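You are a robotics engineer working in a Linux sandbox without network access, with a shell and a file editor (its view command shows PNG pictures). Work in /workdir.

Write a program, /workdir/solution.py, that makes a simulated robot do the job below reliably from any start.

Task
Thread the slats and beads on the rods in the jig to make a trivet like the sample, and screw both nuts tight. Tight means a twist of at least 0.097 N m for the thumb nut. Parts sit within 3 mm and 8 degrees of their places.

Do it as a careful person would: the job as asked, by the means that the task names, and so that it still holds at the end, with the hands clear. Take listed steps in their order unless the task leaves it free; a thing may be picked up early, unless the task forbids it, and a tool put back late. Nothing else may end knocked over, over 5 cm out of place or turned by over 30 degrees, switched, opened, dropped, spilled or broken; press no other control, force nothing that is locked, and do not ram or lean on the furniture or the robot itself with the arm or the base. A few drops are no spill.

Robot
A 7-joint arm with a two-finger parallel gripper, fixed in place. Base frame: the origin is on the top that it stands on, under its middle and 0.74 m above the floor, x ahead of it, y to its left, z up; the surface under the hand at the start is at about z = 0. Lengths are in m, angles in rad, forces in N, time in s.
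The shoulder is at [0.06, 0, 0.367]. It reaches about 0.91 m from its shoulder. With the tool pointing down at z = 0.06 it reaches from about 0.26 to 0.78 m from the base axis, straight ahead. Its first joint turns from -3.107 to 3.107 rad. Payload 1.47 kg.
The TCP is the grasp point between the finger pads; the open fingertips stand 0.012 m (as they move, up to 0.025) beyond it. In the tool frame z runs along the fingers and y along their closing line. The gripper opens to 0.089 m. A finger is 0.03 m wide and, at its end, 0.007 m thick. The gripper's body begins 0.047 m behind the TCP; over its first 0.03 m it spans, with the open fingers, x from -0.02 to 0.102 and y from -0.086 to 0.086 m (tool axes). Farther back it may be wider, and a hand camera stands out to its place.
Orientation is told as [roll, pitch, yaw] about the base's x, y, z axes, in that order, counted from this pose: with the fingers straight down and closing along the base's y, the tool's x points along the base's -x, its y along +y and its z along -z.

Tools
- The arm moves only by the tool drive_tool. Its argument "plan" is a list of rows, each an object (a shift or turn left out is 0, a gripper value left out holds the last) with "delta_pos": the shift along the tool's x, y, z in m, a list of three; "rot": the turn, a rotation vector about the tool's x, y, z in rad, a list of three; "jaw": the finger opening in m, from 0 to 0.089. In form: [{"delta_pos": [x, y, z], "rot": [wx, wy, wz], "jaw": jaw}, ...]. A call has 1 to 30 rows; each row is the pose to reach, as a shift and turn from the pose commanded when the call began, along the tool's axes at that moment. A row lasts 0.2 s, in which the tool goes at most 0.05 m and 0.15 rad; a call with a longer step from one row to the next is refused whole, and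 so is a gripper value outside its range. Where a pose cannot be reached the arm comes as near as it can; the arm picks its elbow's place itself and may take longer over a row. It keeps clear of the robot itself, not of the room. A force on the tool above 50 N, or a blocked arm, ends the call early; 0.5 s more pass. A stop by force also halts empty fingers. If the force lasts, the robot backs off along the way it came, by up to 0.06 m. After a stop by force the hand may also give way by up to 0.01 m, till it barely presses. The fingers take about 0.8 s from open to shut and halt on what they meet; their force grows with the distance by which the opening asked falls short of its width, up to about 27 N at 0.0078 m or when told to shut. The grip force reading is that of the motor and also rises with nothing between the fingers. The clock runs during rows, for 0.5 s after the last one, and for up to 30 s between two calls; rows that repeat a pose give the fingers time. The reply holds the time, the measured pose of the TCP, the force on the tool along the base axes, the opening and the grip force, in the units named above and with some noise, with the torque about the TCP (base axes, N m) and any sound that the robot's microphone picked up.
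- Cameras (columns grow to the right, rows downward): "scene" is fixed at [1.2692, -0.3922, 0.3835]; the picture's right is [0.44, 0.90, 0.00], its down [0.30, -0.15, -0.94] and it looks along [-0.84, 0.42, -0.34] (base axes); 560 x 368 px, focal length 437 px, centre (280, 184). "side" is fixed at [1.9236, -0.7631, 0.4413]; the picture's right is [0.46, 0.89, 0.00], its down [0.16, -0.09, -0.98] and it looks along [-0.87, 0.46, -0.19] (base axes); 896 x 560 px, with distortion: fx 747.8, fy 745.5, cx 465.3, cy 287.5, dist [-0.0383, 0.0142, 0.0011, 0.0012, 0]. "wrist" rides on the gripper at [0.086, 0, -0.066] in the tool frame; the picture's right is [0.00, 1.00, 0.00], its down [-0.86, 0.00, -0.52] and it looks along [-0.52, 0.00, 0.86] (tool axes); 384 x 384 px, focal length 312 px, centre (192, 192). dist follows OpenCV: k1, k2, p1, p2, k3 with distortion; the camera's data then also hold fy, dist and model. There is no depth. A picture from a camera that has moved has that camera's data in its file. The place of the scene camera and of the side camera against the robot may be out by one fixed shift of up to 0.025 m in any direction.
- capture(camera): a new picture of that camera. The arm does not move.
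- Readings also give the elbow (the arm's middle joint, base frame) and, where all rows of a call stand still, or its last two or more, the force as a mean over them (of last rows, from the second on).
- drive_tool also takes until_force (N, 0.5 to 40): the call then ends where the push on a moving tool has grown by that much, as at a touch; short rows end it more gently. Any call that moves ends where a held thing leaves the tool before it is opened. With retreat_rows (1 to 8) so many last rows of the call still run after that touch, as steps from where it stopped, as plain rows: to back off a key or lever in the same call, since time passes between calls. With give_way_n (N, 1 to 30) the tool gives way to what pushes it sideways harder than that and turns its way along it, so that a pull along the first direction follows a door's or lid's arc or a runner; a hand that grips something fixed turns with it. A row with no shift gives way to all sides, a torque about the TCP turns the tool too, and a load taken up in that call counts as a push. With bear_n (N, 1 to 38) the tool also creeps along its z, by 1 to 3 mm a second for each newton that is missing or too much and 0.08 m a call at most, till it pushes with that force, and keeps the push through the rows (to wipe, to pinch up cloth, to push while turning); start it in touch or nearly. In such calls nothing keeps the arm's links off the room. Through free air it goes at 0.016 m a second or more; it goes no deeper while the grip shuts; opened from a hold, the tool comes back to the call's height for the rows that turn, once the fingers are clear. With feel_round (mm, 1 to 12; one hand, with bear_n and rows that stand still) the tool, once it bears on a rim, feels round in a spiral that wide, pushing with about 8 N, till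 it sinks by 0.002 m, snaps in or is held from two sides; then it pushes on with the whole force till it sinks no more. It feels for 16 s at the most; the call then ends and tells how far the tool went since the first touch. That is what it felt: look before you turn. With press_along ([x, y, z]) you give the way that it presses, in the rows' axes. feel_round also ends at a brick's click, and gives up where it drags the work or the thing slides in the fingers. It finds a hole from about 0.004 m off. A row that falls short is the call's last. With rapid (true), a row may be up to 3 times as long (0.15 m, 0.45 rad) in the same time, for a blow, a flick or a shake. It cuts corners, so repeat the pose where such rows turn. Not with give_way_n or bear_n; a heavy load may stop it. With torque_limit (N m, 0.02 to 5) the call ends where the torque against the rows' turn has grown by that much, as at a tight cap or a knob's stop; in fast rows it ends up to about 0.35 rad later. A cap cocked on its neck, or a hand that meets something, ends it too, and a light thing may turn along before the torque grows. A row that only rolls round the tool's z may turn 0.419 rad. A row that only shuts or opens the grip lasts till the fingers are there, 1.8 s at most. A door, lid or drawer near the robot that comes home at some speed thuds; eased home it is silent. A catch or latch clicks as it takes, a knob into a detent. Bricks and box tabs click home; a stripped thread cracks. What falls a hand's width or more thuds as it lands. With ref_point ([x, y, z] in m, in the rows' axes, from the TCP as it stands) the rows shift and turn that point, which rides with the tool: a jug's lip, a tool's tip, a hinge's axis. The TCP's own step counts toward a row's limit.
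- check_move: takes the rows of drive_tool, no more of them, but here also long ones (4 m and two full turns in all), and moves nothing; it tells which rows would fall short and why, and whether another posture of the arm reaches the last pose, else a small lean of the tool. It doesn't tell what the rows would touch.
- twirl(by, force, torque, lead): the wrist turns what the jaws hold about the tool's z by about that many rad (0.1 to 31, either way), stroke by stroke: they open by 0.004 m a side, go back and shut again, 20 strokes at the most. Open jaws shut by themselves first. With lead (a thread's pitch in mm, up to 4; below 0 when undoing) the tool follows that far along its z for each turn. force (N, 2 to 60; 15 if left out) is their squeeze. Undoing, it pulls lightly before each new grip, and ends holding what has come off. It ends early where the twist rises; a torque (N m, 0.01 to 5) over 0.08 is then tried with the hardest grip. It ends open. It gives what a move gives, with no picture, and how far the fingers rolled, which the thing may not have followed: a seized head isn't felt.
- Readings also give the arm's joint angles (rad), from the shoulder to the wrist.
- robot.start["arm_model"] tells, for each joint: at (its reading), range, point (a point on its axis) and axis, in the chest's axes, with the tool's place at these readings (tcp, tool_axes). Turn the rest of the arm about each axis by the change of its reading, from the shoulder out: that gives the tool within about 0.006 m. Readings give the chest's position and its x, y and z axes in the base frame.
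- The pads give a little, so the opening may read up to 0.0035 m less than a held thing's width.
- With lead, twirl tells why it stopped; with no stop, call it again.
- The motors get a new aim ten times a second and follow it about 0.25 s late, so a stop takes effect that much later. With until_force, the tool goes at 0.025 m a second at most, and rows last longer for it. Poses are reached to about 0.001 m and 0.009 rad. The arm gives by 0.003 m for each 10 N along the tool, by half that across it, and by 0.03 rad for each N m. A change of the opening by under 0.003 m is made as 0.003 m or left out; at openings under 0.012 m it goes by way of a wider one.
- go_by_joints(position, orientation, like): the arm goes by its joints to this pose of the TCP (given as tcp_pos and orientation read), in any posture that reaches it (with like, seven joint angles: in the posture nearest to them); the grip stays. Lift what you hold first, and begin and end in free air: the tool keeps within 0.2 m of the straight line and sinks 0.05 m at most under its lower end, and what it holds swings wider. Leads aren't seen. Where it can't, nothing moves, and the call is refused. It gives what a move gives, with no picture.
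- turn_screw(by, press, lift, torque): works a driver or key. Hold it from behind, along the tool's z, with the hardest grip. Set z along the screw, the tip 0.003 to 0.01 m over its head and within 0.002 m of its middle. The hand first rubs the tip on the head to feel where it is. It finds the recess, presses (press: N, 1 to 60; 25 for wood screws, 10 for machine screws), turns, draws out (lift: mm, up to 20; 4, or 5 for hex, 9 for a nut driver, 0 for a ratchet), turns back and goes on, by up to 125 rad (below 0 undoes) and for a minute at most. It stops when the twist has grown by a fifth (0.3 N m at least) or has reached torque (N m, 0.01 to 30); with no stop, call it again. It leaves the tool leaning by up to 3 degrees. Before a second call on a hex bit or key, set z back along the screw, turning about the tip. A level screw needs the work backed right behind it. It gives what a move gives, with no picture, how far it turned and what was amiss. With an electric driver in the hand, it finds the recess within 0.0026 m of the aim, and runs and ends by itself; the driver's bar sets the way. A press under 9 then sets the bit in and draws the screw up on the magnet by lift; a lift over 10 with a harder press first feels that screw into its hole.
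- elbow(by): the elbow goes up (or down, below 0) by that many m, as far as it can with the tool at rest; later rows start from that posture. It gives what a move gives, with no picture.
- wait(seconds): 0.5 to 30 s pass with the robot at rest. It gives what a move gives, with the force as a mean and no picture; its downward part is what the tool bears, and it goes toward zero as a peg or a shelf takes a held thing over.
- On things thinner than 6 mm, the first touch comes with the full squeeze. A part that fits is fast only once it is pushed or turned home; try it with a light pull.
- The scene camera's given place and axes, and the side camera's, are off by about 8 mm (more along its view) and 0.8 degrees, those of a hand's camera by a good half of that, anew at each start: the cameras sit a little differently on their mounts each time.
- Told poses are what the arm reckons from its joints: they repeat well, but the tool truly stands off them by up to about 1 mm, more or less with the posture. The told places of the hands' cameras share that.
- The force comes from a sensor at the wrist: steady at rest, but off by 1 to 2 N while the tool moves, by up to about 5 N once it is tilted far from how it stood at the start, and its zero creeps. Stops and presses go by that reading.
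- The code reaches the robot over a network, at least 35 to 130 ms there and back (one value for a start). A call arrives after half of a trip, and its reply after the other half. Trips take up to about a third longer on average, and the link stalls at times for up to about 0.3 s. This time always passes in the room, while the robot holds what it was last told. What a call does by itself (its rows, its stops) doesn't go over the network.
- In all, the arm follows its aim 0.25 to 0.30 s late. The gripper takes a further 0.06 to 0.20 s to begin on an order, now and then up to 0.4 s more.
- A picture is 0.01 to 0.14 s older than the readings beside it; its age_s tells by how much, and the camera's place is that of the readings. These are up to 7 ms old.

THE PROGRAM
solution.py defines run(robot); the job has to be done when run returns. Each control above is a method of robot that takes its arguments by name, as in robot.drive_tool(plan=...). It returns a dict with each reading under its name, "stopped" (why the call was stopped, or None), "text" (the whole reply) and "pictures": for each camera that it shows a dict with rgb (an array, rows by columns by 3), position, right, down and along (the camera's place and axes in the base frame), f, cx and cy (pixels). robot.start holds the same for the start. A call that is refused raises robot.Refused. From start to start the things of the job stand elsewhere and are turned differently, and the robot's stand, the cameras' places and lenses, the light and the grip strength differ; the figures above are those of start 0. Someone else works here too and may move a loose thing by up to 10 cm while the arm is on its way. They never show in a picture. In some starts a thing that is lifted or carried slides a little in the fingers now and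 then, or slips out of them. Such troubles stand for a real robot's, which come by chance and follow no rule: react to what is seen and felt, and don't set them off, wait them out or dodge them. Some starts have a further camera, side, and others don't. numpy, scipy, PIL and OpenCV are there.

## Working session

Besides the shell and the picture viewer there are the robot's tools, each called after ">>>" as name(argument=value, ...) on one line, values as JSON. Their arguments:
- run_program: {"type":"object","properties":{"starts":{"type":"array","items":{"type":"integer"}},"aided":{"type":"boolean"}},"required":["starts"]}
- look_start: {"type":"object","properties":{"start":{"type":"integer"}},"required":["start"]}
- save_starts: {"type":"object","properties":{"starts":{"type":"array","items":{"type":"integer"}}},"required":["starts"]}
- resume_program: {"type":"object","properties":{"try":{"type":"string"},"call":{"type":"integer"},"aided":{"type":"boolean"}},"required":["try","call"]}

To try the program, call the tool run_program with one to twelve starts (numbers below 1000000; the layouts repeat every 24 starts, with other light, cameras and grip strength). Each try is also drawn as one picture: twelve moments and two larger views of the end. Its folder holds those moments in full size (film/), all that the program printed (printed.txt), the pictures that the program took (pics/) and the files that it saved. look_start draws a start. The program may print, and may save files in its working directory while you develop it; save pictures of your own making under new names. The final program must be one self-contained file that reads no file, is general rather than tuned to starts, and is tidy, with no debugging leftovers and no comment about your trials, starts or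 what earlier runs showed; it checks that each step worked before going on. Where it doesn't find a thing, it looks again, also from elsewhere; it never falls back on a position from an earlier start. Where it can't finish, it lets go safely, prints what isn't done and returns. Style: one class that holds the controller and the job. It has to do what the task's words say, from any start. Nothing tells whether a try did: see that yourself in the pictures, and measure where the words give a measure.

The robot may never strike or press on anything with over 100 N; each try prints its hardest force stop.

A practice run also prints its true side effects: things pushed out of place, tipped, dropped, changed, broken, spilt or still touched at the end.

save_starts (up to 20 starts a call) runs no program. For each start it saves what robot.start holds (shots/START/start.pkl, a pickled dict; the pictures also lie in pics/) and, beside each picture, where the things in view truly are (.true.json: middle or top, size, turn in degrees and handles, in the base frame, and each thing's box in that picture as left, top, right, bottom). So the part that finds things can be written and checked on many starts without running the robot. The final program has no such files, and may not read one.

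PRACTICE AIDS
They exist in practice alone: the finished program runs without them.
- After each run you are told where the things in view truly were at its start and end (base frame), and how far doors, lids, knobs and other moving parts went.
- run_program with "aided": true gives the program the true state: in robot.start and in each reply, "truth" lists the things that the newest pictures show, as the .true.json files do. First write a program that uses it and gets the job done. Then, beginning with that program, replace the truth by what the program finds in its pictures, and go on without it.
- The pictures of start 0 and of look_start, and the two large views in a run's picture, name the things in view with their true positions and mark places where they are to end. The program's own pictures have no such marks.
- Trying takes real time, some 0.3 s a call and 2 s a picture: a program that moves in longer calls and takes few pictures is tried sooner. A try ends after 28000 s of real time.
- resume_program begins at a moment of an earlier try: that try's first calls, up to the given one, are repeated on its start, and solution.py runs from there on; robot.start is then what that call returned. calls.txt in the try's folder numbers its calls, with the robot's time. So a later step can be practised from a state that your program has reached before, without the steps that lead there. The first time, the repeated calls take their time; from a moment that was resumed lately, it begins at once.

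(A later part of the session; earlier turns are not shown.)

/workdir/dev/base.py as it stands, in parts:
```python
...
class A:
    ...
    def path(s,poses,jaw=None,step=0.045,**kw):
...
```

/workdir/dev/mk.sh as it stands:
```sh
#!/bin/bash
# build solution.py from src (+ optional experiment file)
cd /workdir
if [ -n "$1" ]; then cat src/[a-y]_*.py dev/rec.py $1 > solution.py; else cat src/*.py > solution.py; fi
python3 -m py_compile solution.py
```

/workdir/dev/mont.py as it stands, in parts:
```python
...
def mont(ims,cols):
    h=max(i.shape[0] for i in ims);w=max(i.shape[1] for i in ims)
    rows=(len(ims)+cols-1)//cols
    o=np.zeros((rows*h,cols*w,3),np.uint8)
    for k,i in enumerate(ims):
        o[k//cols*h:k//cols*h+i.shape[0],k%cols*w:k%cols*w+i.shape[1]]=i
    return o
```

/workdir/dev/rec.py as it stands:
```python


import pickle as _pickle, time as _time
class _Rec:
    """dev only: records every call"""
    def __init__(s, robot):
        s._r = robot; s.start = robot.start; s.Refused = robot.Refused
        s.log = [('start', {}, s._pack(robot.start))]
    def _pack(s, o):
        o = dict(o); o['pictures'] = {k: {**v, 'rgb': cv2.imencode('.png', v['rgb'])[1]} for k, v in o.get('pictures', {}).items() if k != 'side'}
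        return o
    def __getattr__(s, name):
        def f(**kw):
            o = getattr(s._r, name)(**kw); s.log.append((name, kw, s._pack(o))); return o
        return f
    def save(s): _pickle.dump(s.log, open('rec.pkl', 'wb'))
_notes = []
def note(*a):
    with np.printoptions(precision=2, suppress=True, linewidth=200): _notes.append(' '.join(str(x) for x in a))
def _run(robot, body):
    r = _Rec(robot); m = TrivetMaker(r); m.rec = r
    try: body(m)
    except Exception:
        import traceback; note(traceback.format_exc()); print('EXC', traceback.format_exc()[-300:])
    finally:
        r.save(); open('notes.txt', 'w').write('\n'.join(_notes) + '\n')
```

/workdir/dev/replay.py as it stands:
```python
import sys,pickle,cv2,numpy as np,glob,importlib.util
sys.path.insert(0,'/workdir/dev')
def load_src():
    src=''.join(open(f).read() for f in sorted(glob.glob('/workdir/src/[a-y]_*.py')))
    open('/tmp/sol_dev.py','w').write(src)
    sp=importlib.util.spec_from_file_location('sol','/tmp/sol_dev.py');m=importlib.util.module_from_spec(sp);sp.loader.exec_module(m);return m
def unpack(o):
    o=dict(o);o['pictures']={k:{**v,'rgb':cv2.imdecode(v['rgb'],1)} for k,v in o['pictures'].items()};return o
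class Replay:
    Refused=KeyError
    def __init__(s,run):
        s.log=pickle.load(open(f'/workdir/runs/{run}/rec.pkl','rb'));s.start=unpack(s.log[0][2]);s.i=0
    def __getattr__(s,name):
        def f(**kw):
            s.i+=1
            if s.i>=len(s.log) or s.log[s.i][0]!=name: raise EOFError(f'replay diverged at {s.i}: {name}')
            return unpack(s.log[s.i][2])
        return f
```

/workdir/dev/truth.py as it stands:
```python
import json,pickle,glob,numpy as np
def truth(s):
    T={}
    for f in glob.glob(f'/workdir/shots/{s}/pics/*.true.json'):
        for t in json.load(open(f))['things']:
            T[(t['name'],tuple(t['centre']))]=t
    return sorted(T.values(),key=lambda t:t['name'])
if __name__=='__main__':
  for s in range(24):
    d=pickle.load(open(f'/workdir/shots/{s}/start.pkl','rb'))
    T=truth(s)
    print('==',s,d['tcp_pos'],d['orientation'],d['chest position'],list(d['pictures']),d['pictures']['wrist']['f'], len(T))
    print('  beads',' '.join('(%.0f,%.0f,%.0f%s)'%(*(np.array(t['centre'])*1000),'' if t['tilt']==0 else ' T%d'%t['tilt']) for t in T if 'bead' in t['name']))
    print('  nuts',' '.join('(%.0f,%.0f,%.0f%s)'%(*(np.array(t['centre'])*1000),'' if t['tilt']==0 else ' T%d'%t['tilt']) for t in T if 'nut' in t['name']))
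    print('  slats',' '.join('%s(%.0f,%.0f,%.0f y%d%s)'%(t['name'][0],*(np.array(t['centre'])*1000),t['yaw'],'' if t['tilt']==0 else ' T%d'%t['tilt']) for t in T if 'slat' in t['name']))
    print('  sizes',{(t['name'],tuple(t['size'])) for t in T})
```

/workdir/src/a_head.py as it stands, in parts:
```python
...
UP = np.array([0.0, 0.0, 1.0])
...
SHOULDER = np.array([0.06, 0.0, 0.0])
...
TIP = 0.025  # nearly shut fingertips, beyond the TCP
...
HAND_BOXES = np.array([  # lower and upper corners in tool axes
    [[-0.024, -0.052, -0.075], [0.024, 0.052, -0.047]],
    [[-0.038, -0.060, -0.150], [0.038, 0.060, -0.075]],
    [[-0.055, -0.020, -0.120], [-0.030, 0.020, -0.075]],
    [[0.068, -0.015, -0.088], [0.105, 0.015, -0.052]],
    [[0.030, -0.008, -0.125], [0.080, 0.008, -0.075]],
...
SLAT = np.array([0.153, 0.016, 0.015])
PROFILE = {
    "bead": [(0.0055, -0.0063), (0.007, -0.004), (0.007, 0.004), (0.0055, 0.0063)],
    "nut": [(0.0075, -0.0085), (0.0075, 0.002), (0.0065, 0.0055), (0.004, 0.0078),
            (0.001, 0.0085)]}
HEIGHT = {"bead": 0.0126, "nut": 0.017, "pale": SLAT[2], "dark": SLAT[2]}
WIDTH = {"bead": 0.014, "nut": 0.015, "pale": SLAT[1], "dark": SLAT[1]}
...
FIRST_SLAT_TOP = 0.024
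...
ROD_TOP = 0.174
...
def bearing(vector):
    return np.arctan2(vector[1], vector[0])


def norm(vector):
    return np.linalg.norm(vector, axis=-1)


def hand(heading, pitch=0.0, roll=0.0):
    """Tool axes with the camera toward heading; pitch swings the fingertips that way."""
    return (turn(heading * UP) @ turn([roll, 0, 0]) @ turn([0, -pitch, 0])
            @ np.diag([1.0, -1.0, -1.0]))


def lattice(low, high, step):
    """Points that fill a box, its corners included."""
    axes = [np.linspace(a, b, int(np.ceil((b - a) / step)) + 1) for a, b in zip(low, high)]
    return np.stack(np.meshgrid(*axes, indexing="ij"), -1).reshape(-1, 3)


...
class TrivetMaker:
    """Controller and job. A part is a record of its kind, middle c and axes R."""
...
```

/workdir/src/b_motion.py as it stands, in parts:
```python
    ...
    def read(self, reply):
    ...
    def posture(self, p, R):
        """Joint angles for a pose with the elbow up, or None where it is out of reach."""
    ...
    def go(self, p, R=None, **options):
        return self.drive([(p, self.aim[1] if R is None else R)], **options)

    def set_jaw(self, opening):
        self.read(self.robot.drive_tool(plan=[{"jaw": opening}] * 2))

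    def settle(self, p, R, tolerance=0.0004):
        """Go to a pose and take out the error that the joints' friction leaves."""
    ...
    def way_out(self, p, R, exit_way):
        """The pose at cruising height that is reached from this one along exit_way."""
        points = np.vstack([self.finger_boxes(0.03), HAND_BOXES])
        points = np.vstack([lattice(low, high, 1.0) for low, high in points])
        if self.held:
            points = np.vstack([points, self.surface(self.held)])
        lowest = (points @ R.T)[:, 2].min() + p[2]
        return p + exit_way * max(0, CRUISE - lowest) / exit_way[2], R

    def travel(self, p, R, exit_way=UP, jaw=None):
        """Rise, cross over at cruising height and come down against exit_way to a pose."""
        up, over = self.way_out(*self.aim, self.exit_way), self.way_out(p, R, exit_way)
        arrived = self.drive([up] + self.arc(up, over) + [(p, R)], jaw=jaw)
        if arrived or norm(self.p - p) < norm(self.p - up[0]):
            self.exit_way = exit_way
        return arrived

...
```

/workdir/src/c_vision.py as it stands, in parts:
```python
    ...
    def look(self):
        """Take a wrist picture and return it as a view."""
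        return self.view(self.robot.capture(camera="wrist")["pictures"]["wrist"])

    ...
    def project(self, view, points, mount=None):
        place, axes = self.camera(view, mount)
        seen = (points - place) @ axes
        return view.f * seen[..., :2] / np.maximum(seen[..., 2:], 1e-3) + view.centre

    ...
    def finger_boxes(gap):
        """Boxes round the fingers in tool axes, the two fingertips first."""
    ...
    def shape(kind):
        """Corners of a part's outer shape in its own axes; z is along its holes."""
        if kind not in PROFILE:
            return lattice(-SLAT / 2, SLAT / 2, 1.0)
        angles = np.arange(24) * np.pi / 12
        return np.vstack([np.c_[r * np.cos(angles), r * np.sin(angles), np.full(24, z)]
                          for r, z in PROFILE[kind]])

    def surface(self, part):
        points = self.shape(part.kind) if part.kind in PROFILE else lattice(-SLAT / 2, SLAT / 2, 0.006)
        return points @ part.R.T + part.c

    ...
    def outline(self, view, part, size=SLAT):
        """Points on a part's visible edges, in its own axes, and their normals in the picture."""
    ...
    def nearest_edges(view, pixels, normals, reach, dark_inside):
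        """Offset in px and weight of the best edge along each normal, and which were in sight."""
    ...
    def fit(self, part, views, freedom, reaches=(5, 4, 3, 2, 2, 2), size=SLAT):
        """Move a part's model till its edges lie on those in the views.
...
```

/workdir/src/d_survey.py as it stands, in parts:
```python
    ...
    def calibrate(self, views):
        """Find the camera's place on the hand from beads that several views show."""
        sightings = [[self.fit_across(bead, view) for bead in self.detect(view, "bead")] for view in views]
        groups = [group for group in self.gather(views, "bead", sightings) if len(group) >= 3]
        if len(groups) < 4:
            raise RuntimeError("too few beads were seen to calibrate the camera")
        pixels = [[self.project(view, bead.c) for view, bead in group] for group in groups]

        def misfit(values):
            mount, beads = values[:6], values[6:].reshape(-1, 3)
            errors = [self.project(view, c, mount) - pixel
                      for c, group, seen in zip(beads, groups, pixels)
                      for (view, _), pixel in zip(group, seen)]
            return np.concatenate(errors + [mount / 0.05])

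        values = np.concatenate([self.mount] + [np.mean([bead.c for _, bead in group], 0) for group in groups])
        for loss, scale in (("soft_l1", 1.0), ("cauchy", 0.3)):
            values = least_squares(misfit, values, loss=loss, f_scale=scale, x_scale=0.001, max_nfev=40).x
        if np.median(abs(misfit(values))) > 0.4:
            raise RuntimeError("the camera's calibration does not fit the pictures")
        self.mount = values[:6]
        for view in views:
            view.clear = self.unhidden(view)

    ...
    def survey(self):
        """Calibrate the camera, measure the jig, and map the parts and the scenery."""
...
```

```bash
cd /workdir && python3 dev/truth.py 2>/dev/null | grep -v sizes | cut -c1-330 | awk '/^==/{print $1,$2; next}{print}' | head -100; python3 -c "
import json
d=json.load(open('shots/0/pics/000_wrist.true.json'));print(json.dumps(d)[:900])"; ls runs/007_start0
```

```text
== 0
  beads (456,18,6) (410,212,6) (482,194,6) (604,220,6) (520,158,6) (399,-101,6) (578,-63,6) (656,-8,6) (530,-12,6)
  nuts (640,239,9) (637,-43,9)
  slats d(794,-60,14 y118 T8) d(860,115,15 y-68 T12) p(704,-54,8 y92) p(892,-53,17 y-107 T17) p(744,219,8 y18)
== 1
  beads (389,-200,6) (304,-259,6) (441,-188,6) (393,66,6) (337,72,6) (390,-6,6) (349,-114,6) (502,97,6) (182,-284,6) (301,-22,18)
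  nuts (492,-27,9)
  slats d(773,105,8 y-18) d(827,13,15 y-10 T6) p(761,-263,8 y4) p(620,-166,8 y101) p(603,64,8 y91)
== 2
  beads (359,-273,6) (213,-74,6) (557,13,6) (221,-138,6) (745,-100,6) (504,-278,6) (459,-183,6) (426,30,6) (501,-172,6) (390,-121,18)
  nuts (415,67,9)
  slats d(713,95,8 y-23) d(855,104,8 y-87) p(653,-258,8 y-160) p(855,-44,16 y19 T3) p(662,1,8 y162)
== 3
  beads (360,145,6) (422,46,6) (428,-211,6) (80,-195,6) (464,137,6) (559,-148,6) (287,-200,6) (605,-104,6) (264,87,6) (440,-134,6)
  nuts (565,27,9)
  slats d(738,38,18 y152) d(719,209,8 y-27) p(782,-217,8 y7) p(717,-155,18 y173) p(560,230,8 y64)
== 4
  beads (333,-237,6) (539,-139,6) (496,-186,6) (164,-60,6) (368,42,6) (402,-132,6) (180,-103,6) (436,-174,6) (140,-181,6) (271,62,6)
  nuts (260,-113,21)
  slats d(584,-280,8 y-177) d(577,76,8 y146) p(668,-166,13 y-9 T4) p(778,-47,18 y12) p(729,101,8 y74 T90)
== 5
  beads (301,55,6) (492,-171,6) (659,-128,6) (462,112,6) (182,-216,6) (445,-202,6) (439,-136,6) (258,-252,6) (527,-157,6) (339,21,6)
  nuts (393,67,9)
  slats d(754,-207,8 y146) d(848,143,8 y-126) p(739,-85,16 y-3 T6) p(597,17,8 y12) p(621,143,8 y-66)
== 6
  beads (219,-505,6) (220,-188,6) (183,-90,6) (325,-270,6) (264,-223,6) (73,-406,6) (141,-418,6) (259,-575,6) (162,-458,6) (135,-487,6)
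  nuts (402,-333,9)
  slats d(404,-748,8 y101) d(533,-620,16 y-2 T8) p(472,-316,8 y-36) p(282,-611,8 y51) p(621,-451,8 y-143)
== 7
  beads (431,-220,6) (463,-163,6) (476,84,6) (368,-138,6) (406,-103,6) (348,61,6) (412,143,6) (414,53,6) (289,87,6) (339,-203,6)
  nuts (206,-214,9)
  slats d(587,-165,8 y13) d(733,169,8 y93) p(838,-48,16 y-7 T6) p(680,-232,8 y167) p(584,69,8 y-35)
== 8
  beads (128,-412,6) (479,-309,6) (367,-272,6) (92,-278,18) (308,-442,6) (58,-234,18) (88,-184,18) (288,-469,6) (243,-300,6) (412,-229,6)
  nuts (510,-354,9)
  slats d(331,-552,8 y-104) d(477,-458,8 y44) p(477,-648,18 y157) p(567,-279,8 y105) p(645,-546,17 y-157 T16)
== 9
  beads (416,133,6) (610,95,6) (499,-132,6) (382,-187,6) (532,92,6) (255,-138,7 T90) (239,-83,6) (571,-142,6) (323,110,6) (482,131,6)
  nuts (408,-97,21)
  slats d(564,-85,8 y179) d(821,56,16 y21 T7) p(835,-186,13 y17 T4) p(862,-51,18 y-158) p(753,209,8 y-164)
== 10
  beads (386,-154,6) (456,-156,6) (403,64,6) (168,15,6) (399,-246,6) (496,-200,6) (357,-14,6) (366,-204,6) (482,100,6) (423,13,6)
  nuts (226,-288,9)
  slats d(863,-158,8 y-89 T90) d(761,113,8 y120) p(746,-294,8 y172) p(579,2,8 y11) p(591,-202,8 y-56)
== 11
  beads (424,28,6) (244,-234,6) (172,-164,6) (410,-185,6) (417,-226,6) (648,21,6) (139,-244,6) (394,-123,6) (493,63,6) (331,36,6)
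  nuts (524,-258,9)
  slats d(710,-186,14 y-84 T11) d(861,-66,16 y3 T7) p(528,-175,8 y-36) p(863,-174,13 y117 T6) p(631,111,8 y142)
== 12
  beads (406,-399,6) (441,-438,6) (259,1,6) (493,-235,6) (430,-135,6) (480,-460,6) (320,-297,6) (545,-406,6) (393,-360,6) (424,-88,6)
  nuts (254,-309,9)
  slats d(640,-268,8 y127) d(658,-475,18 y115) p(318,-408,8 y-35) p(545,-574,13 y-23 T5) p(742,-254,8 y-45)
== 13
  beads (231,-94,18) (539,62,6) (423,66,6) (298,-202,6) (335,141,6) (227,144,6) (397,-97,6) (456,51,6) (343,-78,18) (309,-68,18)
  nuts (466,-149,9)
  slats d(872,-132,16 y158 T6) d(799,212,8 y58) p(569,-181,8 y153) p(720,-63,17 y-4 T7) p(505,172,8 y134)
== 14
  beads (373,-22,6) (355,-125,6) (509,91,6) (423,87,6) (257,-225,6) (485,-98,6) (297,-84,18) (540,-76,6) (582,71,6) (396,-44,6 T180)
  nuts (391,-130,9)
  slats d(736,-97,8 y-28) d(821,37,18 y-155) p(676,-199,8 y24) p(646,155,8 y150) p(774,197,8 y-99)
== 15
  beads (38,-231,6) (55,-306,6) (308,-525,6) (439,-125,6) (197,-408,6) (194,-178,18) (263,-390,6) (106,-318,6) (430,-275,6)
  nuts (96,-192,9) (462,-202,9)
  slats d(337,-392,8 y-44) d(543,-339,8 y159) p(342,-481,8 y-44) p(470,-676,14 y-171 T7) p(701,-367,8 y29)
== 16
  beads (207,102,6) (643,358,6) (249,372,6) (261,429,6) (389,85,6) (198,202,18) (203,392,6) (370,264,6) (597,321,6) (146,245,6)
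  nuts (461,248,9)
  slats d(696,455,8 y-56) d(457,649,8 y-95) p(376,732,8 y34) p(551,408,8 y38) p(310,573,8 y-8)
== 17
  beads (462,2,6) (396,222,6) (505,-26,6) (692,-58,6) (517,142,6) (519,236,6) (506,10,6) (531,272,6) (620,155,6) (496,-130,6)
  nuts (244,53,9)
  slats d(709,59,9 y-89 T14) d(826,247,8 y-15) p(888,-23,15 y79 T21) p(756,-118,8 y1) p(749,12,8 y-92)
== 18
  beads (201,-146,18) (299,-259,6) (277,55,6) (375,-59,6) (412,62,6) (412,-183,6) (339,47,6) (442,-134,6) (197,-192,18) (506,95,6)
  nuts (192,-77,21)
  slats d(783,-48,15 y-139 T8) d(800,122,8 y-152) p(724,-200,18 y56) p(531,-180,8 y-2) p(582,108,8 y121)
== 19
  beads (324,287,6) (403,122,6) (519,307,6) (419,255,6) (318,54,6) (334,516,6) (452,298,6) (304,446,6) (297,364,6) (199,391,6)
  nuts (461,242,9)
  slats d(592,358,8 y-18) d(527,536,15 y-160 T6) p(705,438,14 y15 T9) p(357,599,8 y163) p(474,684,8 y0)
== 20
  beads (328,-65,18) (516,143,6) (494,-224,6) (302,51,6) (633,-136,6) (624,-200,6) (491,84,6) (222,-173,18) (530,62,6) (293,-57,18)
  nuts (191,-216,9)
  slats d(651,80,8 y-16) d(702,-50,8 y-98) p(846,-71,18 y8) p(639,234,8 y148) p(511,-119,8 y-170)
== 21
  beads (287,-296,6) (110,-501,6) (187,-420,6) (283,-244,6) (346,-330,6) (150,-58,6) (127,-324,18) (201,-87,6) (58,-303,18) (358,-236,6)
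  nuts (148,-470,9)
  slats d(357,-510,8 y-144) d(360,-673,13 y152 T4) p(213,-520,8 y85) p(428,-274,8 y21) p(510,-427,8 y-45)
== 22
  beads (528,102,6) (331,23,18) (344,133,6) (573,-78,6) (389,178,6) (517,-46,6) (338,-155,6) (231,25,6) (232,-147,6) (436,122,6)
  nuts (249,-48,9)
  slats d(885,-106,16 y137 T8) d(724,-104,8 y79) p(661,128,8 y14) p(532,-144,8 y160) p(795,255,8 y103)
== 23
  beads (515,-157,6) (282,-178,6) (530,-91,6) (573,130,6) (242,205,6) (188,133,6) (478,183,6) (407,216,6) (518,124,6)
  nuts (515,201,9) (420,-119,9)
  slats d(677,-82,8 y65) d(585,271,8 y162) p(795,-109,15 y-54 T9) p(868,7,17 y173 T4) p(765,149,8 y-159 T90)
{"time_s": 0.0, "things": [{"name": "black bead", "centre": [0.456, 0.018, 0.006], "size": [0.014, 0.014, 0.013], "yaw": 8.0, "tilt": 0, "foot_top_z": [0.0, 0.013]}, {"name": "pale slat", "centre": [0.704, -0.054, 0.008], "size": [0.153, 0.016, 0.015], "yaw": 92.0, "tilt": 0, "foot_top_z": [0.0, 0.015], "box": [0, 248, 7, 260]}, {"name": "black bead", "centre": [0.41, 0.212, 0.006], "size": [0.014, 0.014, 0.013], "yaw": -3.0, "tilt": 0, "foot_top_z": [0.0, 0.013], "box": [73, 80, 87, 93]}, {"name": "black bead", "centre": [0.482, 0.194, 0.006], "size": [0.014, 0.014, 0.013], "yaw": -43.0, "tilt": 0, "foot_top_z": [0.0, 0.013], "box": [71, 132, 83, 144]}, {"name": "dark slat", "centre": [0.794, -0.06, 0.014], "size": [0.153, 0.016, 0.015], "yaw": 118.0, "tilt": 8, "foot_top_z": [0.0, 0.027]}, {"name": "black bead", "centre": [0.604, 0.22, 0.006], "size": [0.014, 0.014, 0.013], "yaw": -6.0
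calls.txt
film
film.png
notes.txt
pics
printed.txt
rec.pkl
solution.py
```

View /workdir/start0/pics/000_scene.png

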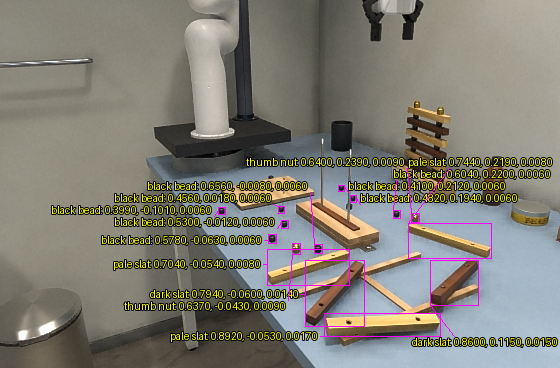

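```bash
cd /workdir && python3 - <<'E'
s=open('src/d_survey.py').read()
s=s.replace("""            return np.concatenate(errors + [mount / 0.05])
""","""            return np.concatenate(errors + [mount / 0.05, (beads[:, 2] - HEIGHT["bead"] / 2) * on_table / 0.002])
""")
s=s.replace("""        for loss, scale in (("soft_l1", 1.0), ("cauchy", 0.3)):
            values = least_squares(misfit, values, loss=loss, f_scale=scale, x_scale=0.001, max_nfev=40).x
""","""        on_table = np.zeros(len(groups))
        for loss, scale in (("soft_l1", 1.0), ("cauchy", 0.3), ("cauchy", 0.3)):
            values = least_squares(misfit, values, loss=loss, f_scale=scale, x_scale=0.001, max_nfev=40).x
            on_table = abs(values[8::3] - HEIGHT["bead"] / 2) < 0.005
""")
open('src/d_survey.py','w').write(s)
E
cat > src/e_plan.py <<'E'
    # ------------------------------------------------------------------ planning

    def obstacles(self, without=None):
        """Points on everything that the hand must not touch."""
        points = [self.scenery] + [self.surface(part) for part in self.loose if part is not without]
        points += [lattice(rod + FIRST_SLAT_TOP * UP, rod + ROD_TOP * UP, 0.004) for rod in self.rods]
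        stack = lattice([*(-SLAT[:2] / 2), FIRST_SLAT_TOP], [*(SLAT[:2] / 2), max(self.stack)], 0.008)
        return np.vstack(points + [stack @ self.jig.R.T + self.jig.c])

    def clearance(self, p, R, gap, points, exit_way=None):
        """Least distance from the hand to the points, at a pose and on its way out."""
        boxes = np.vstack([self.finger_boxes(gap), HAND_BOXES])
        middles, halves = boxes.mean(1), np.diff(boxes, axis=1)[:, 0] / 2
        halves[2:] += np.where(np.arange(2, len(boxes)) < 6, 0.0, 0.003)[:, None]
        local, least = (points - p) @ R, 0.02
        for rise in (0,) if exit_way is None else (0, 0.012, 0.03, 0.05, 0.08, 0.11, 0.15):
            near = local - rise * exit_way @ R if rise else local
            near = near[(abs(near - [0.025, 0, -0.135]) < [0.1, 0.1, 0.18]).all(1)]
            if len(near):
                outside = abs(near[:, None] - middles) - halves
                least = min(least, (norm(np.maximum(outside, 0)) + np.minimum(outside.max(-1), 0)).min())
        return least

    def corners(self, gap):
        """Corners of the boxes round the fingers and the hand, in tool axes."""
        return np.vstack([lattice(*box, 1.0) for box in (*self.finger_boxes(gap), *HAND_BOXES)])

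    def best_pose(self, options, points):
        """The option of least cost that can be reached, tight clearance counted as a cost."""
        best = None
        for option in sorted(options, key=lambda option: option.cost):
            if best and option.cost >= best.cost:
                break
            if self.posture(option.p, option.R) is None:
                continue
            for exit_way in [UP] + [-option.R[:, 2]] * int(option.R[2, 2] > -0.99):
                room = self.clearance(option.p, option.R, option.gap, points, exit_way)
                cost = option.cost + 20 * max(0, 1 - room / 0.005) ** 2
                if (not best or cost < best.cost) and self.posture(*self.way_out(option.p, option.R, exit_way)) is not None:
                    best = Record(**{**vars(option), "cost": cost, "room": room, "exit_way": exit_way})
        return best

    def round_grips(self, part):
        """Ways to grip an upright bead or nut by its sides."""
        azimuth, bottom = bearing(part.c - SHOULDER), part.c[2] - HEIGHT[part.kind] / 2
        tips = bottom + (0.0065 if bottom > 0.006 else 0.0035)
        for swing, pitch, (spare, cost), extra in product(
                np.arange(-10, 11) * np.pi / 12, np.arange(-4, 5) * 0.175,
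                ((0.014, 0), (0.007, 1.5)), (0, 0.004)):
            R, gap = hand(azimuth + swing, pitch), WIDTH[part.kind] + spare
            p = part.c - R @ [-0.01 * np.clip(pitch / 0.35, -1, 1), 0, TIP]
            p[2] = tips + extra - 0.001 * (pitch != 0) - (self.corners(gap) @ R.T)[:, 2].min()
            yield Record(p=p, R=R, gap=gap, cost=cost + 0.5 * abs(swing) + 1000 * extra
                         + 3 * (pitch != 0) + 6 * abs(pitch))
E
cat > dev/e2.py <<'E'
def body(m):
    m.survey()
    note('mount',m.mount*1000,'rods',m.rods[0]*1000,m.rods[1]*1000)
    for p in m.loose:
        if p.seen>1: note(p.kind,p.c*1000,p.seen,round(p.match,2))
    m.loose=[p for p in m.loose if p.seen>1]
    for p in m.loose:
        if p.kind in PROFILE:
            g=m.best_pose(m.round_grips(p),m.obstacles(p))
            if not g: note('no grip',p.c); continue
            note(p.kind,p.c*1000,'cost %.1f room %.1f'%(g.cost,g.room*1000),'tilt %.0f'%np.degrees(np.arccos(-g.R[2,2])),len(m.rec.log))
            q=g.p+0.045*g.exit_way
            m.travel(q,g.R,g.exit_way,jaw=g.gap); m.look()
def run(robot): _run(robot,body)
E
dev/mk.sh dev/e2.py
```

```text
(no output)
```

>>> run_program(starts=[9,18], aided=true)

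```text
start 9: the program ran to its end; ended at 123 s after 54 calls; force stops 0; side effects: none; picture: runs/008_start9/film.png
truly, at the start (base frame, m): black bead middle [0.416, 0.133, 0.006], turned 139.0 degrees; black bead middle [0.61, 0.095, 0.006], turned -176.0 degrees; pale slat middle [0.835, -0.186, 0.013], turned 17.0 degrees; black bead middle [0.499, -0.132, 0.006], turned -136.0 degrees; black bead middle [0.382, -0.187, 0.006], turned -168.0 degrees; dark slat middle [0.564, -0.085, 0.008], turned 179.0 degrees; black bead middle [0.532, 0.092, 0.006], turned 165.0 degrees; black bead middle [0.255, -0.138, 0.007], turned 89.0 degrees; pale slat middle [0.862, -0.051, 0.018], turned -158.0 degrees; black bead middle [0.239, -0.083, 0.006], turned 108.0 degrees; black bead middle [0.571, -0.142, 0.006], turned 180.0 degrees; dark slat middle [0.821, 0.056, 0.016], turned 21.0 degrees; black bead middle [0.323, 0.11, 0.006], turned 25.0 degrees; black bead middle [0.482, 0.131, 0.006], turned -18.0 degrees; pale slat middle [0.753, 0.209, 0.008], turned -164.0 degrees; thumb nut middle [0.408, -0.097, 0.021], turned -122.0 degrees
truly, at the end (base frame, m): black bead middle [0.416, 0.133, 0.006], turned 139.0 degrees; black bead middle [0.61, 0.095, 0.006], turned -176.0 degrees; pale slat middle [0.835, -0.186, 0.013], turned 17.0 degrees; black bead middle [0.499, -0.132, 0.006], turned -136.0 degrees; black bead middle [0.382, -0.187, 0.006], turned -168.0 degrees; dark slat middle [0.564, -0.085, 0.008], turned 179.0 degrees; black bead middle [0.532, 0.092, 0.006], turned 165.0 degrees; black bead middle [0.255, -0.138, 0.007], turned 89.0 degrees; pale slat middle [0.862, -0.051, 0.018], turned -158.0 degrees; black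 bead middle [0.239, -0.083, 0.006], turned 108.0 degrees; black bead middle [0.571, -0.142, 0.006], turned 180.0 degrees; dark slat middle [0.821, 0.056, 0.016], turned 21.0 degrees; black bead middle [0.323, 0.11, 0.006], turned 25.0 degrees; black bead middle [0.482, 0.131, 0.006], turned -18.0 degrees; pale slat middle [0.753, 0.209, 0.008], turned -164.0 degrees; thumb nut middle [0.408, -0.097, 0.021], turned -122.0 degrees

start 18: the program ran to its end; ended at 172 s after 65 calls; force stops 0; side effects: none; picture: runs/008_start18/film.png
truly, at the start (base frame, m): black bead middle [0.201, -0.146, 0.018], turned 106.0 degrees; black bead middle [0.299, -0.259, 0.006], turned 81.0 degrees; pale slat middle [0.724, -0.2, 0.018], turned 56.0 degrees; black bead middle [0.277, 0.055, 0.006], turned 121.0 degrees; black bead middle [0.375, -0.059, 0.006], turned -84.0 degrees; dark slat middle [0.783, -0.048, 0.015], turned -139.0 degrees; black bead middle [0.412, 0.062, 0.006], turned 140.0 degrees; black bead middle [0.412, -0.183, 0.006], turned -121.0 degrees; pale slat middle [0.531, -0.18, 0.008], turned -2.0 degrees; black bead middle [0.339, 0.047, 0.006], turned 57.0 degrees; black bead middle [0.442, -0.134, 0.006], turned -77.0 degrees; dark slat middle [0.8, 0.122, 0.008], turned -152.0 degrees; black bead middle [0.197, -0.192, 0.018], turned -2.0 degrees; black bead middle [0.506, 0.095, 0.006], turned 28.0 degrees; pale slat middle [0.582, 0.108, 0.008], turned 121.0 degrees; thumb nut middle [0.192, -0.077, 0.021], turned 9.0 degrees
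truly, at the end (base frame, m): black bead middle [0.201, -0.146, 0.018], turned 106.0 degrees; black bead middle [0.299, -0.259, 0.006], turned 81.0 degrees; pale slat middle [0.724, -0.2, 0.018], turned 56.0 degrees; black bead middle [0.277, 0.055, 0.006], turned 121.0 degrees; black bead middle [0.375, -0.059, 0.006], turned -84.0 degrees; dark slat middle [0.783, -0.048, 0.015], turned -139.0 degrees; black bead middle [0.412, 0.062, 0.006], turned 140.0 degrees; black bead middle [0.412, -0.183, 0.006], turned -121.0 degrees; pale slat middle [0.531, -0.18, 0.008], turned -2.0 degrees; black bead middle [0.339, 0.047, 0.006], turned 57.0 degrees; black bead middle [0.442, -0.134, 0.006], turned -77.0 degrees; dark slat middle [0.8, 0.122, 0.008], turned -152.0 degrees; black bead middle [0.197, -0.192, 0.018], turned -2.0 degrees; black bead middle [0.506, 0.095, 0.006], turned 28.0 degrees; pale slat middle [0.582, 0.108, 0.008], turned 121.0 degrees; thumb nut middle [0.192, -0.077, 0.021], turned 9.0 degrees
```

```bash
cd /workdir && cat runs/008_start9/notes.txt runs/008_start18/notes.txt && cat dev/mont.py && python3 - <<'E'
import sys;sys.path.insert(0,'dev')
from replay import *
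from mont import mont
ims=[]
for r in ('008_start9','008_start18'):
    R=Replay(r)
    caps=[unpack(o) for n,k,o in R.log if n=='capture']
    for o in caps[14:]:
        im=o['pictures']['wrist']['rgb'][160:260,142:242,::-1]
        ims.append(cv2.resize(im,None,fx=2.2,fy=2.2,interpolation=cv2.INTER_CUBIC))
print(len(ims))
cv2.imwrite('view/close1.png',mont(ims,7))
E
```

```text
mount [-0.74 -0.47 -1.51  1.71 -0.76 -4.03] rods [531.97 -22.54   0.  ] [627.98 -22.03   0.  ]
bead [532.    91.59   5.94] 8 0.88
bead [ 499.07 -132.36    6.29] 8 0.9
bead [415.39 132.57   5.79] 8 0.86
bead [ 381.13 -186.76    5.77] 8 0.84
bead [322.78 109.97   5.87] 8 0.83
bead [ 570.3  -142.31    6.13] 7 0.91
bead [481.43 130.54   5.78] 7 0.88
bead [239.05 -83.16   6.09] 7 0.81
bead [609.11  94.61   5.84] 6 0.87
bead [ 254.72 -138.58    7.2 ] 6 0.71
nut [407.77 -97.39  20.71] 10 0.86
nut [542.79 150.49   8.55] 6 0.85
pale [752.69 209.14   7.08] 3 0.82
pale [862.31 -51.61  16.6 ] 3 0.78
dark [563.76 -85.2    6.75] 8 0.81
dark [821.01  54.79  15.04] 3 0.75
bead [532.    91.59   5.94] cost 0.0 room 20.0 tilt 0 31
bead [ 499.07 -132.36    6.29] cost 0.0 room 11.3 tilt 0 33
bead [415.39 132.57   5.79] cost 5.0 room 5.9 tilt 10 35
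bead [ 381.13 -186.76    5.77] cost 0.3 room 6.0 tilt 0 37
bead [322.78 109.97   5.87] cost 0.0 room 5.0 tilt 0 39
bead [ 570.3  -142.31    6.13] cost 0.0 room 20.0 tilt 0 41
bead [481.43 130.54   5.78] cost 0.0 room 5.8 tilt 0 43
bead [239.05 -83.16   6.09] cost 0.0 room 9.7 tilt 0 45
bead [609.11  94.61   5.84] cost 0.0 room 20.0 tilt 0 47
bead [ 254.72 -138.58    7.2 ] cost 4.4 room 4.7 tilt 10 49
nut [407.77 -97.39  20.71] cost 0.0 room 6.7 tilt 0 51
nut [542.79 150.49   8.55] cost 0.0 room 20.0 tilt 0 53
mount [-1.37 -5.03  3.07  0.08 11.08  2.35] rods [481.62 -72.08   0.  ] [577.61 -72.02   0.  ]
bead [374.39 -59.1    6.12] 11 0.92
bead [ 441.99 -134.3     6.5 ] 10 0.94
bead [338.03  47.02   5.73] 10 0.92
bead [ 411.43 -183.46    6.23] 9 0.92
bead [411.4   61.83   5.61] 9 0.91
bead [275.76  55.46   5.52] 8 0.88
bead [ 196.89 -192.5    18.42] 7 0.81
bead [ 199.9  -146.47   17.76] 7 0.81
bead [505.9   95.2    6.11] 5 0.91
bead [ 297.91 -259.01    5.53] 5 0.92
bead [340.08 109.28  20.22] 2 0.51
nut [190.73 -77.12  20.51] 8 0.91
nut [ 263.52 -258.03    8.14] 5 0.56
nut [614.81  51.37  14.85] 2 0.42
nut [349.14 169.63   9.66] 2 0.44
pale [ 530.8  -180.53    7.12] 8 0.82
pale [581.32 108.16   6.44] 5 0.83
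pale [ 723.29 -200.15   16.68] 5 0.87
dark [783.08 -48.68  13.87] 3 0.74
dark [799.15 120.66   7.89] 3 0.78
bead [374.39 -59.1    6.12] cost 0.1 room 16.7 tilt 0 33
bead [ 441.99 -134.3     6.5 ] cost 0.5 room 6.5 tilt 0 35
bead [338.03  47.02   5.73] cost 0.0 room 19.3 tilt 0 37
bead [ 411.43 -183.46    6.23] cost 0.0 room 18.1 tilt 0 39
bead [411.4   61.83   5.61] cost 0.5 room 4.9 tilt 0 41
bead [275.76  55.46   5.52] cost 0.0 room 20.0 tilt 0 44
bead [ 196.89 -192.5    18.42] cost 0.0 room 6.6 tilt 0 46
bead [ 199.9  -146.47   17.76] cost 0.0 room 6.0 tilt 0 48
bead [505.9   95.2    6.11] cost 0.0 room 20.0 tilt 0 50
bead [ 297.91 -259.01    5.53] cost 0.1 room 7.1 tilt 0 52
bead [340.08 109.28  20.22] cost 5.6 room 5.7 tilt 20 54
nut [190.73 -77.12  20.51] cost 11.2 room 6.0 tilt 40 57
nut [ 263.52 -258.03    8.14] cost 0.1 room 6.2 tilt 0 60
nut [614.81  51.37  14.85] cost 0.5 room 4.9 tilt 0 62
nut [349.14 169.63   9.66] cost 11.0 room 2.9 tilt 40 64
import cv2,numpy as np,sys
def mont(ims,cols):
    h=max(i.shape[0] for i in ims);w=max(i.shape[1] for i in ims)
    rows=(len(ims)+cols-1)//cols
    o=np.zeros((rows*h,cols*w,3),np.uint8)
    for k,i in enumerate(ims):
        o[k//cols*h:k//cols*h+i.shape[0],k%cols*w:k%cols*w+i.shape[1]]=i
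    return o
27
```

View /workdir/view/close1.png

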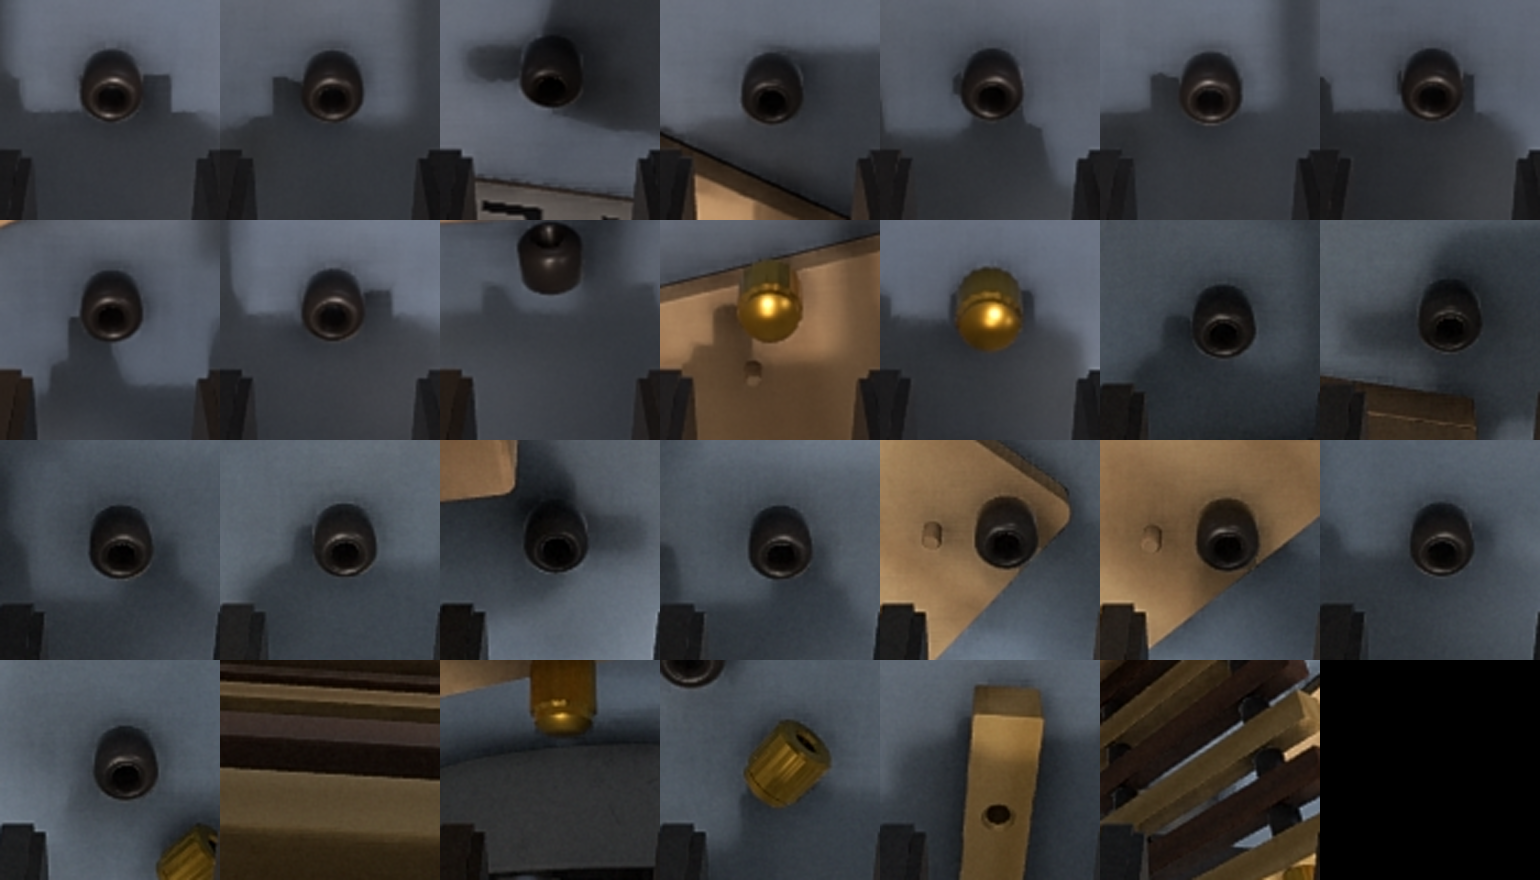

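```bash
cd /workdir && cat > dev/t4.py <<'E'
import sys;sys.path.insert(0,'dev')
from replay import *
from mont import mont
S=load_src(); globals().update({k:v for k,v in vars(S).items() if not k.startswith('__')})
import time
out={}
for r in ('008_start9','008_start18'):
    R=Replay(r); m=TrivetMaker(R)
    views=[]; 
    look=m.look
    def lk():
        v=look(); v.rgb=unpack(R.log[R.i][2])['pictures']['wrist']['rgb']; views.append(v); return v
    m.look=lk
    t=time.time(); m.survey(); print(time.time()-t)
    m.loose=[p for p in m.loose if p.seen>1]
    for p in m.loose:
        if p.kind in PROFILE:
            t=time.time()
            g=m.best_pose(m.round_grips(p),m.obstacles(p)); print('%.2f'%(time.time()-t),end=' ')
            m.travel(g.p+0.045*g.exit_way,g.R,g.exit_way,jaw=g.gap); p.view=m.look()
    del m.look; m.robot=None
    out[r]=(m,views)
    print()
import sys; sys.modules['sol']=S
pickle.dump(out,open('/tmp/t4.pkl','wb'))
E
python3 dev/t4.py
cat > dev/t5.py <<'E'
import sys;sys.path.insert(0,'dev')
from replay import *
from mont import mont
S=load_src(); sys.modules['sol']=S; globals().update({k:v for k,v in vars(S).items() if not k.startswith('__')})
D=pickle.load(open('/tmp/t4.pkl','rb'))
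def over(m,v,p,k=7,w=28):
    c=m.project(v,p.c); x0,y0=(c-w).round().astype(int)
    im=cv2.resize(cv2.getRectSubPix(v.rgb,(2*w+1,2*w+1),(float(x0+w),float(y0+w)))[...,::-1],None,fx=k,fy=k,interpolation=cv2.INTER_CUBIC)
    im=(255*(im/255.)**0.6).astype(np.uint8)
    own,_=m.outline(v,p)
    for q in m.project(v,own@p.R.T+p.c): cv2.circle(im,tuple(((q-[x0,y0]+0.5)*k).astype(int)),1,(0,0,255),-1)
    return im
if __name__=='__main__':
  ims=[]
  for r,(m,views) in D.items():
    ps=[p for p in m.loose if p.kind in PROFILE and p.seen>2]
    for p in ps[1:2]+ps[-2:]+ps[9:10]:
        q=m.fit(p,[p.view],[.01,.01,0,0,0,0]); print(p.kind,(q.c-p.c)*1000,q.match)
        ims.append(over(m,p.view,q))
  cv2.imwrite('view/close2.png',mont(ims,4))
E
python3 dev/t5.py
```

```text
6.3478076457977295
0.41 0.42 1.52 0.41 0.40 0.42 0.43 0.42 0.41 0.97 0.41 0.40 
6.442454814910889
0.44 0.50 0.44 0.41 0.49 0.42 0.43 0.42 0.42 0.45 1.90 8.76 0.46 0.49 8.94 
bead [ 0.54524797 -0.06165268  0.        ] 0.8434368301863306
nut [0.21308317 0.12010715 0.        ] 0.8332013634437798
nut [ 0.44504698 -0.18899164  0.        ] 0.8738286320930124
bead [ 1.17770819 -0.17788571  0.        ] 0.8309000339337386
bead [ 0.12169307 -0.67390932  0.        ] 0.8091502597043472
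nut [0.31488691 0.34923603 0.        ] 0.9397580035388485
nut [0.95048039 1.2187207  0.        ] 0.5716643887906464
bead [0.47556524 0.42881193 0.        ] 0.847772887908628
```

View /workdir/view/close2.png

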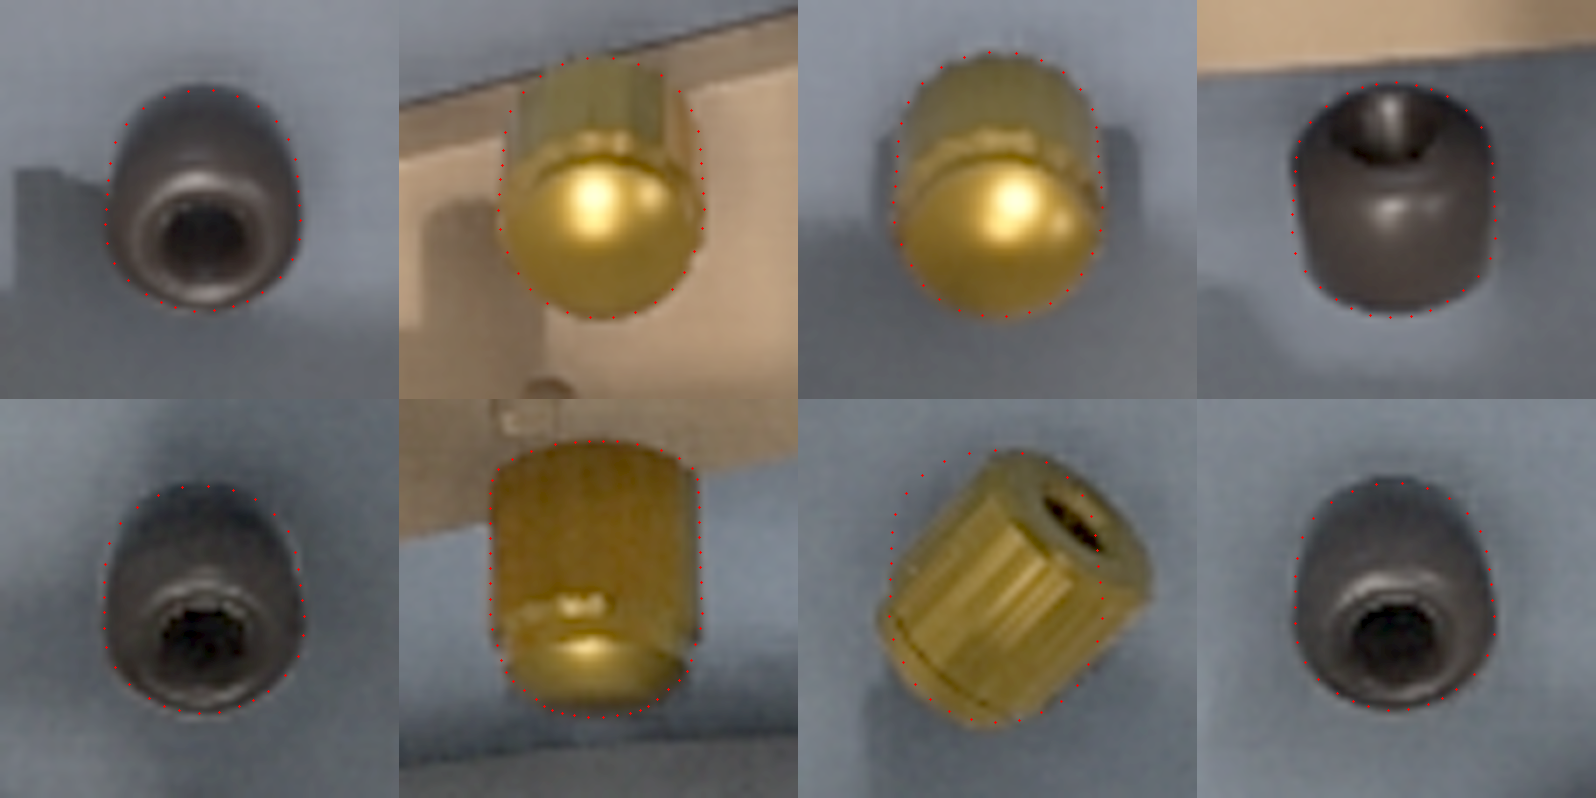

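```bash
cd /workdir && cat > dev/t6.py <<'E'
from t5 import *
def prof(kind,x):
    if kind=='bead':
        r0,r1,r2,h=x; return [(r2,-h),(r1,-0.6*h),(r0,-0.2*h),(r0,0.2*h),(r1,0.6*h),(r2,h)]
    r,h,z1,r2,r3=x; return [(r,-h),(r,z1),(r2,z1+0.55*(h-z1)),(r3,h-0.1*(h-z1)),(0.001,h)]
for kind,x0 in (('bead',[.007,.0065,.0055,.0063]),('nut',[.0075,.0085,.003,.006,.003])):
    items=[]
    for r,(m,views) in D.items():
        for p in m.loose:
            if p.kind==kind and p.seen>2 and p.match>0.75: items.append((m,p))
    x=np.array(x0)
    for it in range(3):
        S.PROFILE[kind]=prof(kind,x); data=[]
        for m,p in items:
            q=m.fit(p,[p.view],[.01,.01,0,0,0,0]); v=p.view
            own,n=m.outline(v,q); px=m.project(v,own+q.c); o,w,_=m.nearest_edges(v,px,n,2,kind=='bead')
            data.append((m,v,q,px+n*o[:,None],n,w))
        def res(y):
            S.PROFILE[kind]=prof(kind,y[:len(x)]); out=[]
            for k,(m,v,q,e,n,w) in enumerate(data):
                P=m.project(v,m.shape(kind)+q.c+np.r_[y[len(x)+2*k:len(x)+2*k+2],0])
                out.append(((e*n).sum(1)-(P@n.T).max(0))*w)
            return np.concatenate(out)
        f=least_squares(res,np.r_[x,np.zeros(2*len(data))],loss='cauchy',f_scale=.3,x_scale=1e-3,diff_step=None,max_nfev=20)
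        x=f.x[:len(x)]; print(kind,len(items),(x*1000).round(2),np.median(abs(f.fun)))
    print(np.round(prof(kind,x),4).tolist())
E
cd dev && sed -i "s#sys.path.insert(0,'dev')#sys.path.insert(0,'/workdir/dev')#" t5.py && python3 t6.py
```

```text
bead 19 [6.95 6.66 6.18 5.63] 0.20591308349384008
bead 19 [6.93 6.79 6.38 5.41] 0.2020148355470326
bead 19 [6.92 6.84 6.45 5.32] 0.21662706046558355
[[0.0064, -0.0053], [0.0068, -0.0032], [0.0069, -0.0011], [0.0069, 0.0011], [0.0068, 0.0032], [0.0064, 0.0053]]
nut 3 [7.46 8.59 2.47 6.15 3.01] 0.16097459551599513
nut 3 [7.45 8.66 2.26 6.22 2.74] 0.10578667559624932
nut 3 [7.45 8.66 2.21 6.26 2.81] 0.059778288739906316
[[0.0075, -0.0087], [0.0075, 0.0022], [0.0063, 0.0058], [0.0028, 0.008], [0.001, 0.0087]]
```

```bash
cd /workdir && python3 - <<'E'
s=open('src/a_head.py').read()
a=s.index('PROFILE = {');b=s.index('HEIGHT = {')
s=s[:a]+'''PROFILE = {
    "bead": [(0.0058, -0.0063), (0.0066, -0.0035), (0.0069, 0), (0.0066, 0.0035), (0.0058, 0.0063)],
    "nut": [(0.0075, -0.0086), (0.0075, 0.0025), (0.0063, 0.0058), (0.003, 0.008), (0.001, 0.0086)]}
'''+s[b:]
s=s.replace('"nut": 0.017,','"nut": 0.0172,')
open('src/a_head.py','w').write(s)
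s=open('src/e_plan.py').read()
s=s.replace("""        return np.vstack([lattice(*box, 1.0) for box in (*self.finger_boxes(gap), *HAND_BOXES)])
""","""        boxes = np.vstack([self.finger_boxes(gap), HAND_BOXES])
        return boxes[:, list(product((0, 1), repeat=3)), [0, 1, 2]].reshape(-1, 3)
""")
open('src/e_plan.py','w').write(s)
s=open('src/b_motion.py').read()
s=s.replace("""        points = np.vstack([self.finger_boxes(0.03), HAND_BOXES])
        points = np.vstack([lattice(low, high, 1.0) for low, high in points])
""","""        points = self.corners(0.03)
""")
open('src/b_motion.py','w').write(s)
E
cat > dev/e3.py <<'E'
def simple_pick(m,p):
    g=m.best_pose(m.round_grips(p),m.obstacles(p))
    m.travel(g.p+0.045*g.exit_way,g.R,g.exit_way,jaw=g.gap); v=m.look()
    q=m.fit(p,[v],[.01,.01,0,0,0,0]); t=g.p+(q.c-p.c)
    m.settle(t+0.016*g.exit_way,g.R)
    ok=m.go(m.aim[0]-0.016*g.exit_way,until_force=6,step=0.004)
    m.set_jaw(0)
    v=m.look()
    note('picked',p.kind,q.c*1000,ok,'gap',m.gap*1000,'grip',m.reply['grip_force'],'F',m.force,'tcp',m.p*1000,'inhand',(q.c-m.p)@m.R*1000)
    m.held=Record(kind=p.kind,c=(q.c-m.p)@m.R*[1,0,1],R=m.R.T@q.R)
    m.loose.remove(p)
def body(m):
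    m.survey()
    note('mount',m.mount*1000,'rods',m.rods[0]*1000,m.rods[1]*1000)
    m.loose=[p for p in m.loose if p.seen>2]
    beads=[p for p in m.loose if p.kind=='bead']
    R=hand(bearing(m.jig.R[:,0]))
    simple_pick(m,beads[0])
    top=m.rods[0]+(ROD_TOP+0.0063)*UP-R@m.held.c
    m.travel(top+[0,0.03,0.02],R); m.look()
    for off in [(0,0),(1.5,0),(-1.5,0),(0,1.5),(0,-1.5),(2.5,0),(-2.5,0),(0,2.5),(0,-2.5),(0,3.5),(0,-3.5),(0,5)]:
        o=np.r_[off,0]*1e-3
        m.settle(top+o+0.005*UP,R); f0=m.force; p0=m.p
        ok=m.go(m.aim[0]-0.02*UP,until_force=4,step=0.002)
        note(off,'start',(p0-top)*1000,ok,'end',(m.p-top)*1000,'F',m.force-f0,'gap %.1f'%(m.gap*1000),m.reply['stopped'])
        m.look()
        m.go(np.r_[m.aim[0][:2],top[2]+0.005])
    m.settle(top+0.005*UP,R)
    ok=m.go(m.aim[0]-0.055*UP,until_force=4,step=0.005)
    note('down',ok,m.force,(m.p-top)*1000); m.set_jaw(0.03); note(m.reply['text'])
    m.held=None
    m.go(top+0.03*UP); note(m.reply['text']); m.look()
def run(robot): _run(robot,body)
E
dev/mk.sh dev/e3.py
```

```text
(no output)
```

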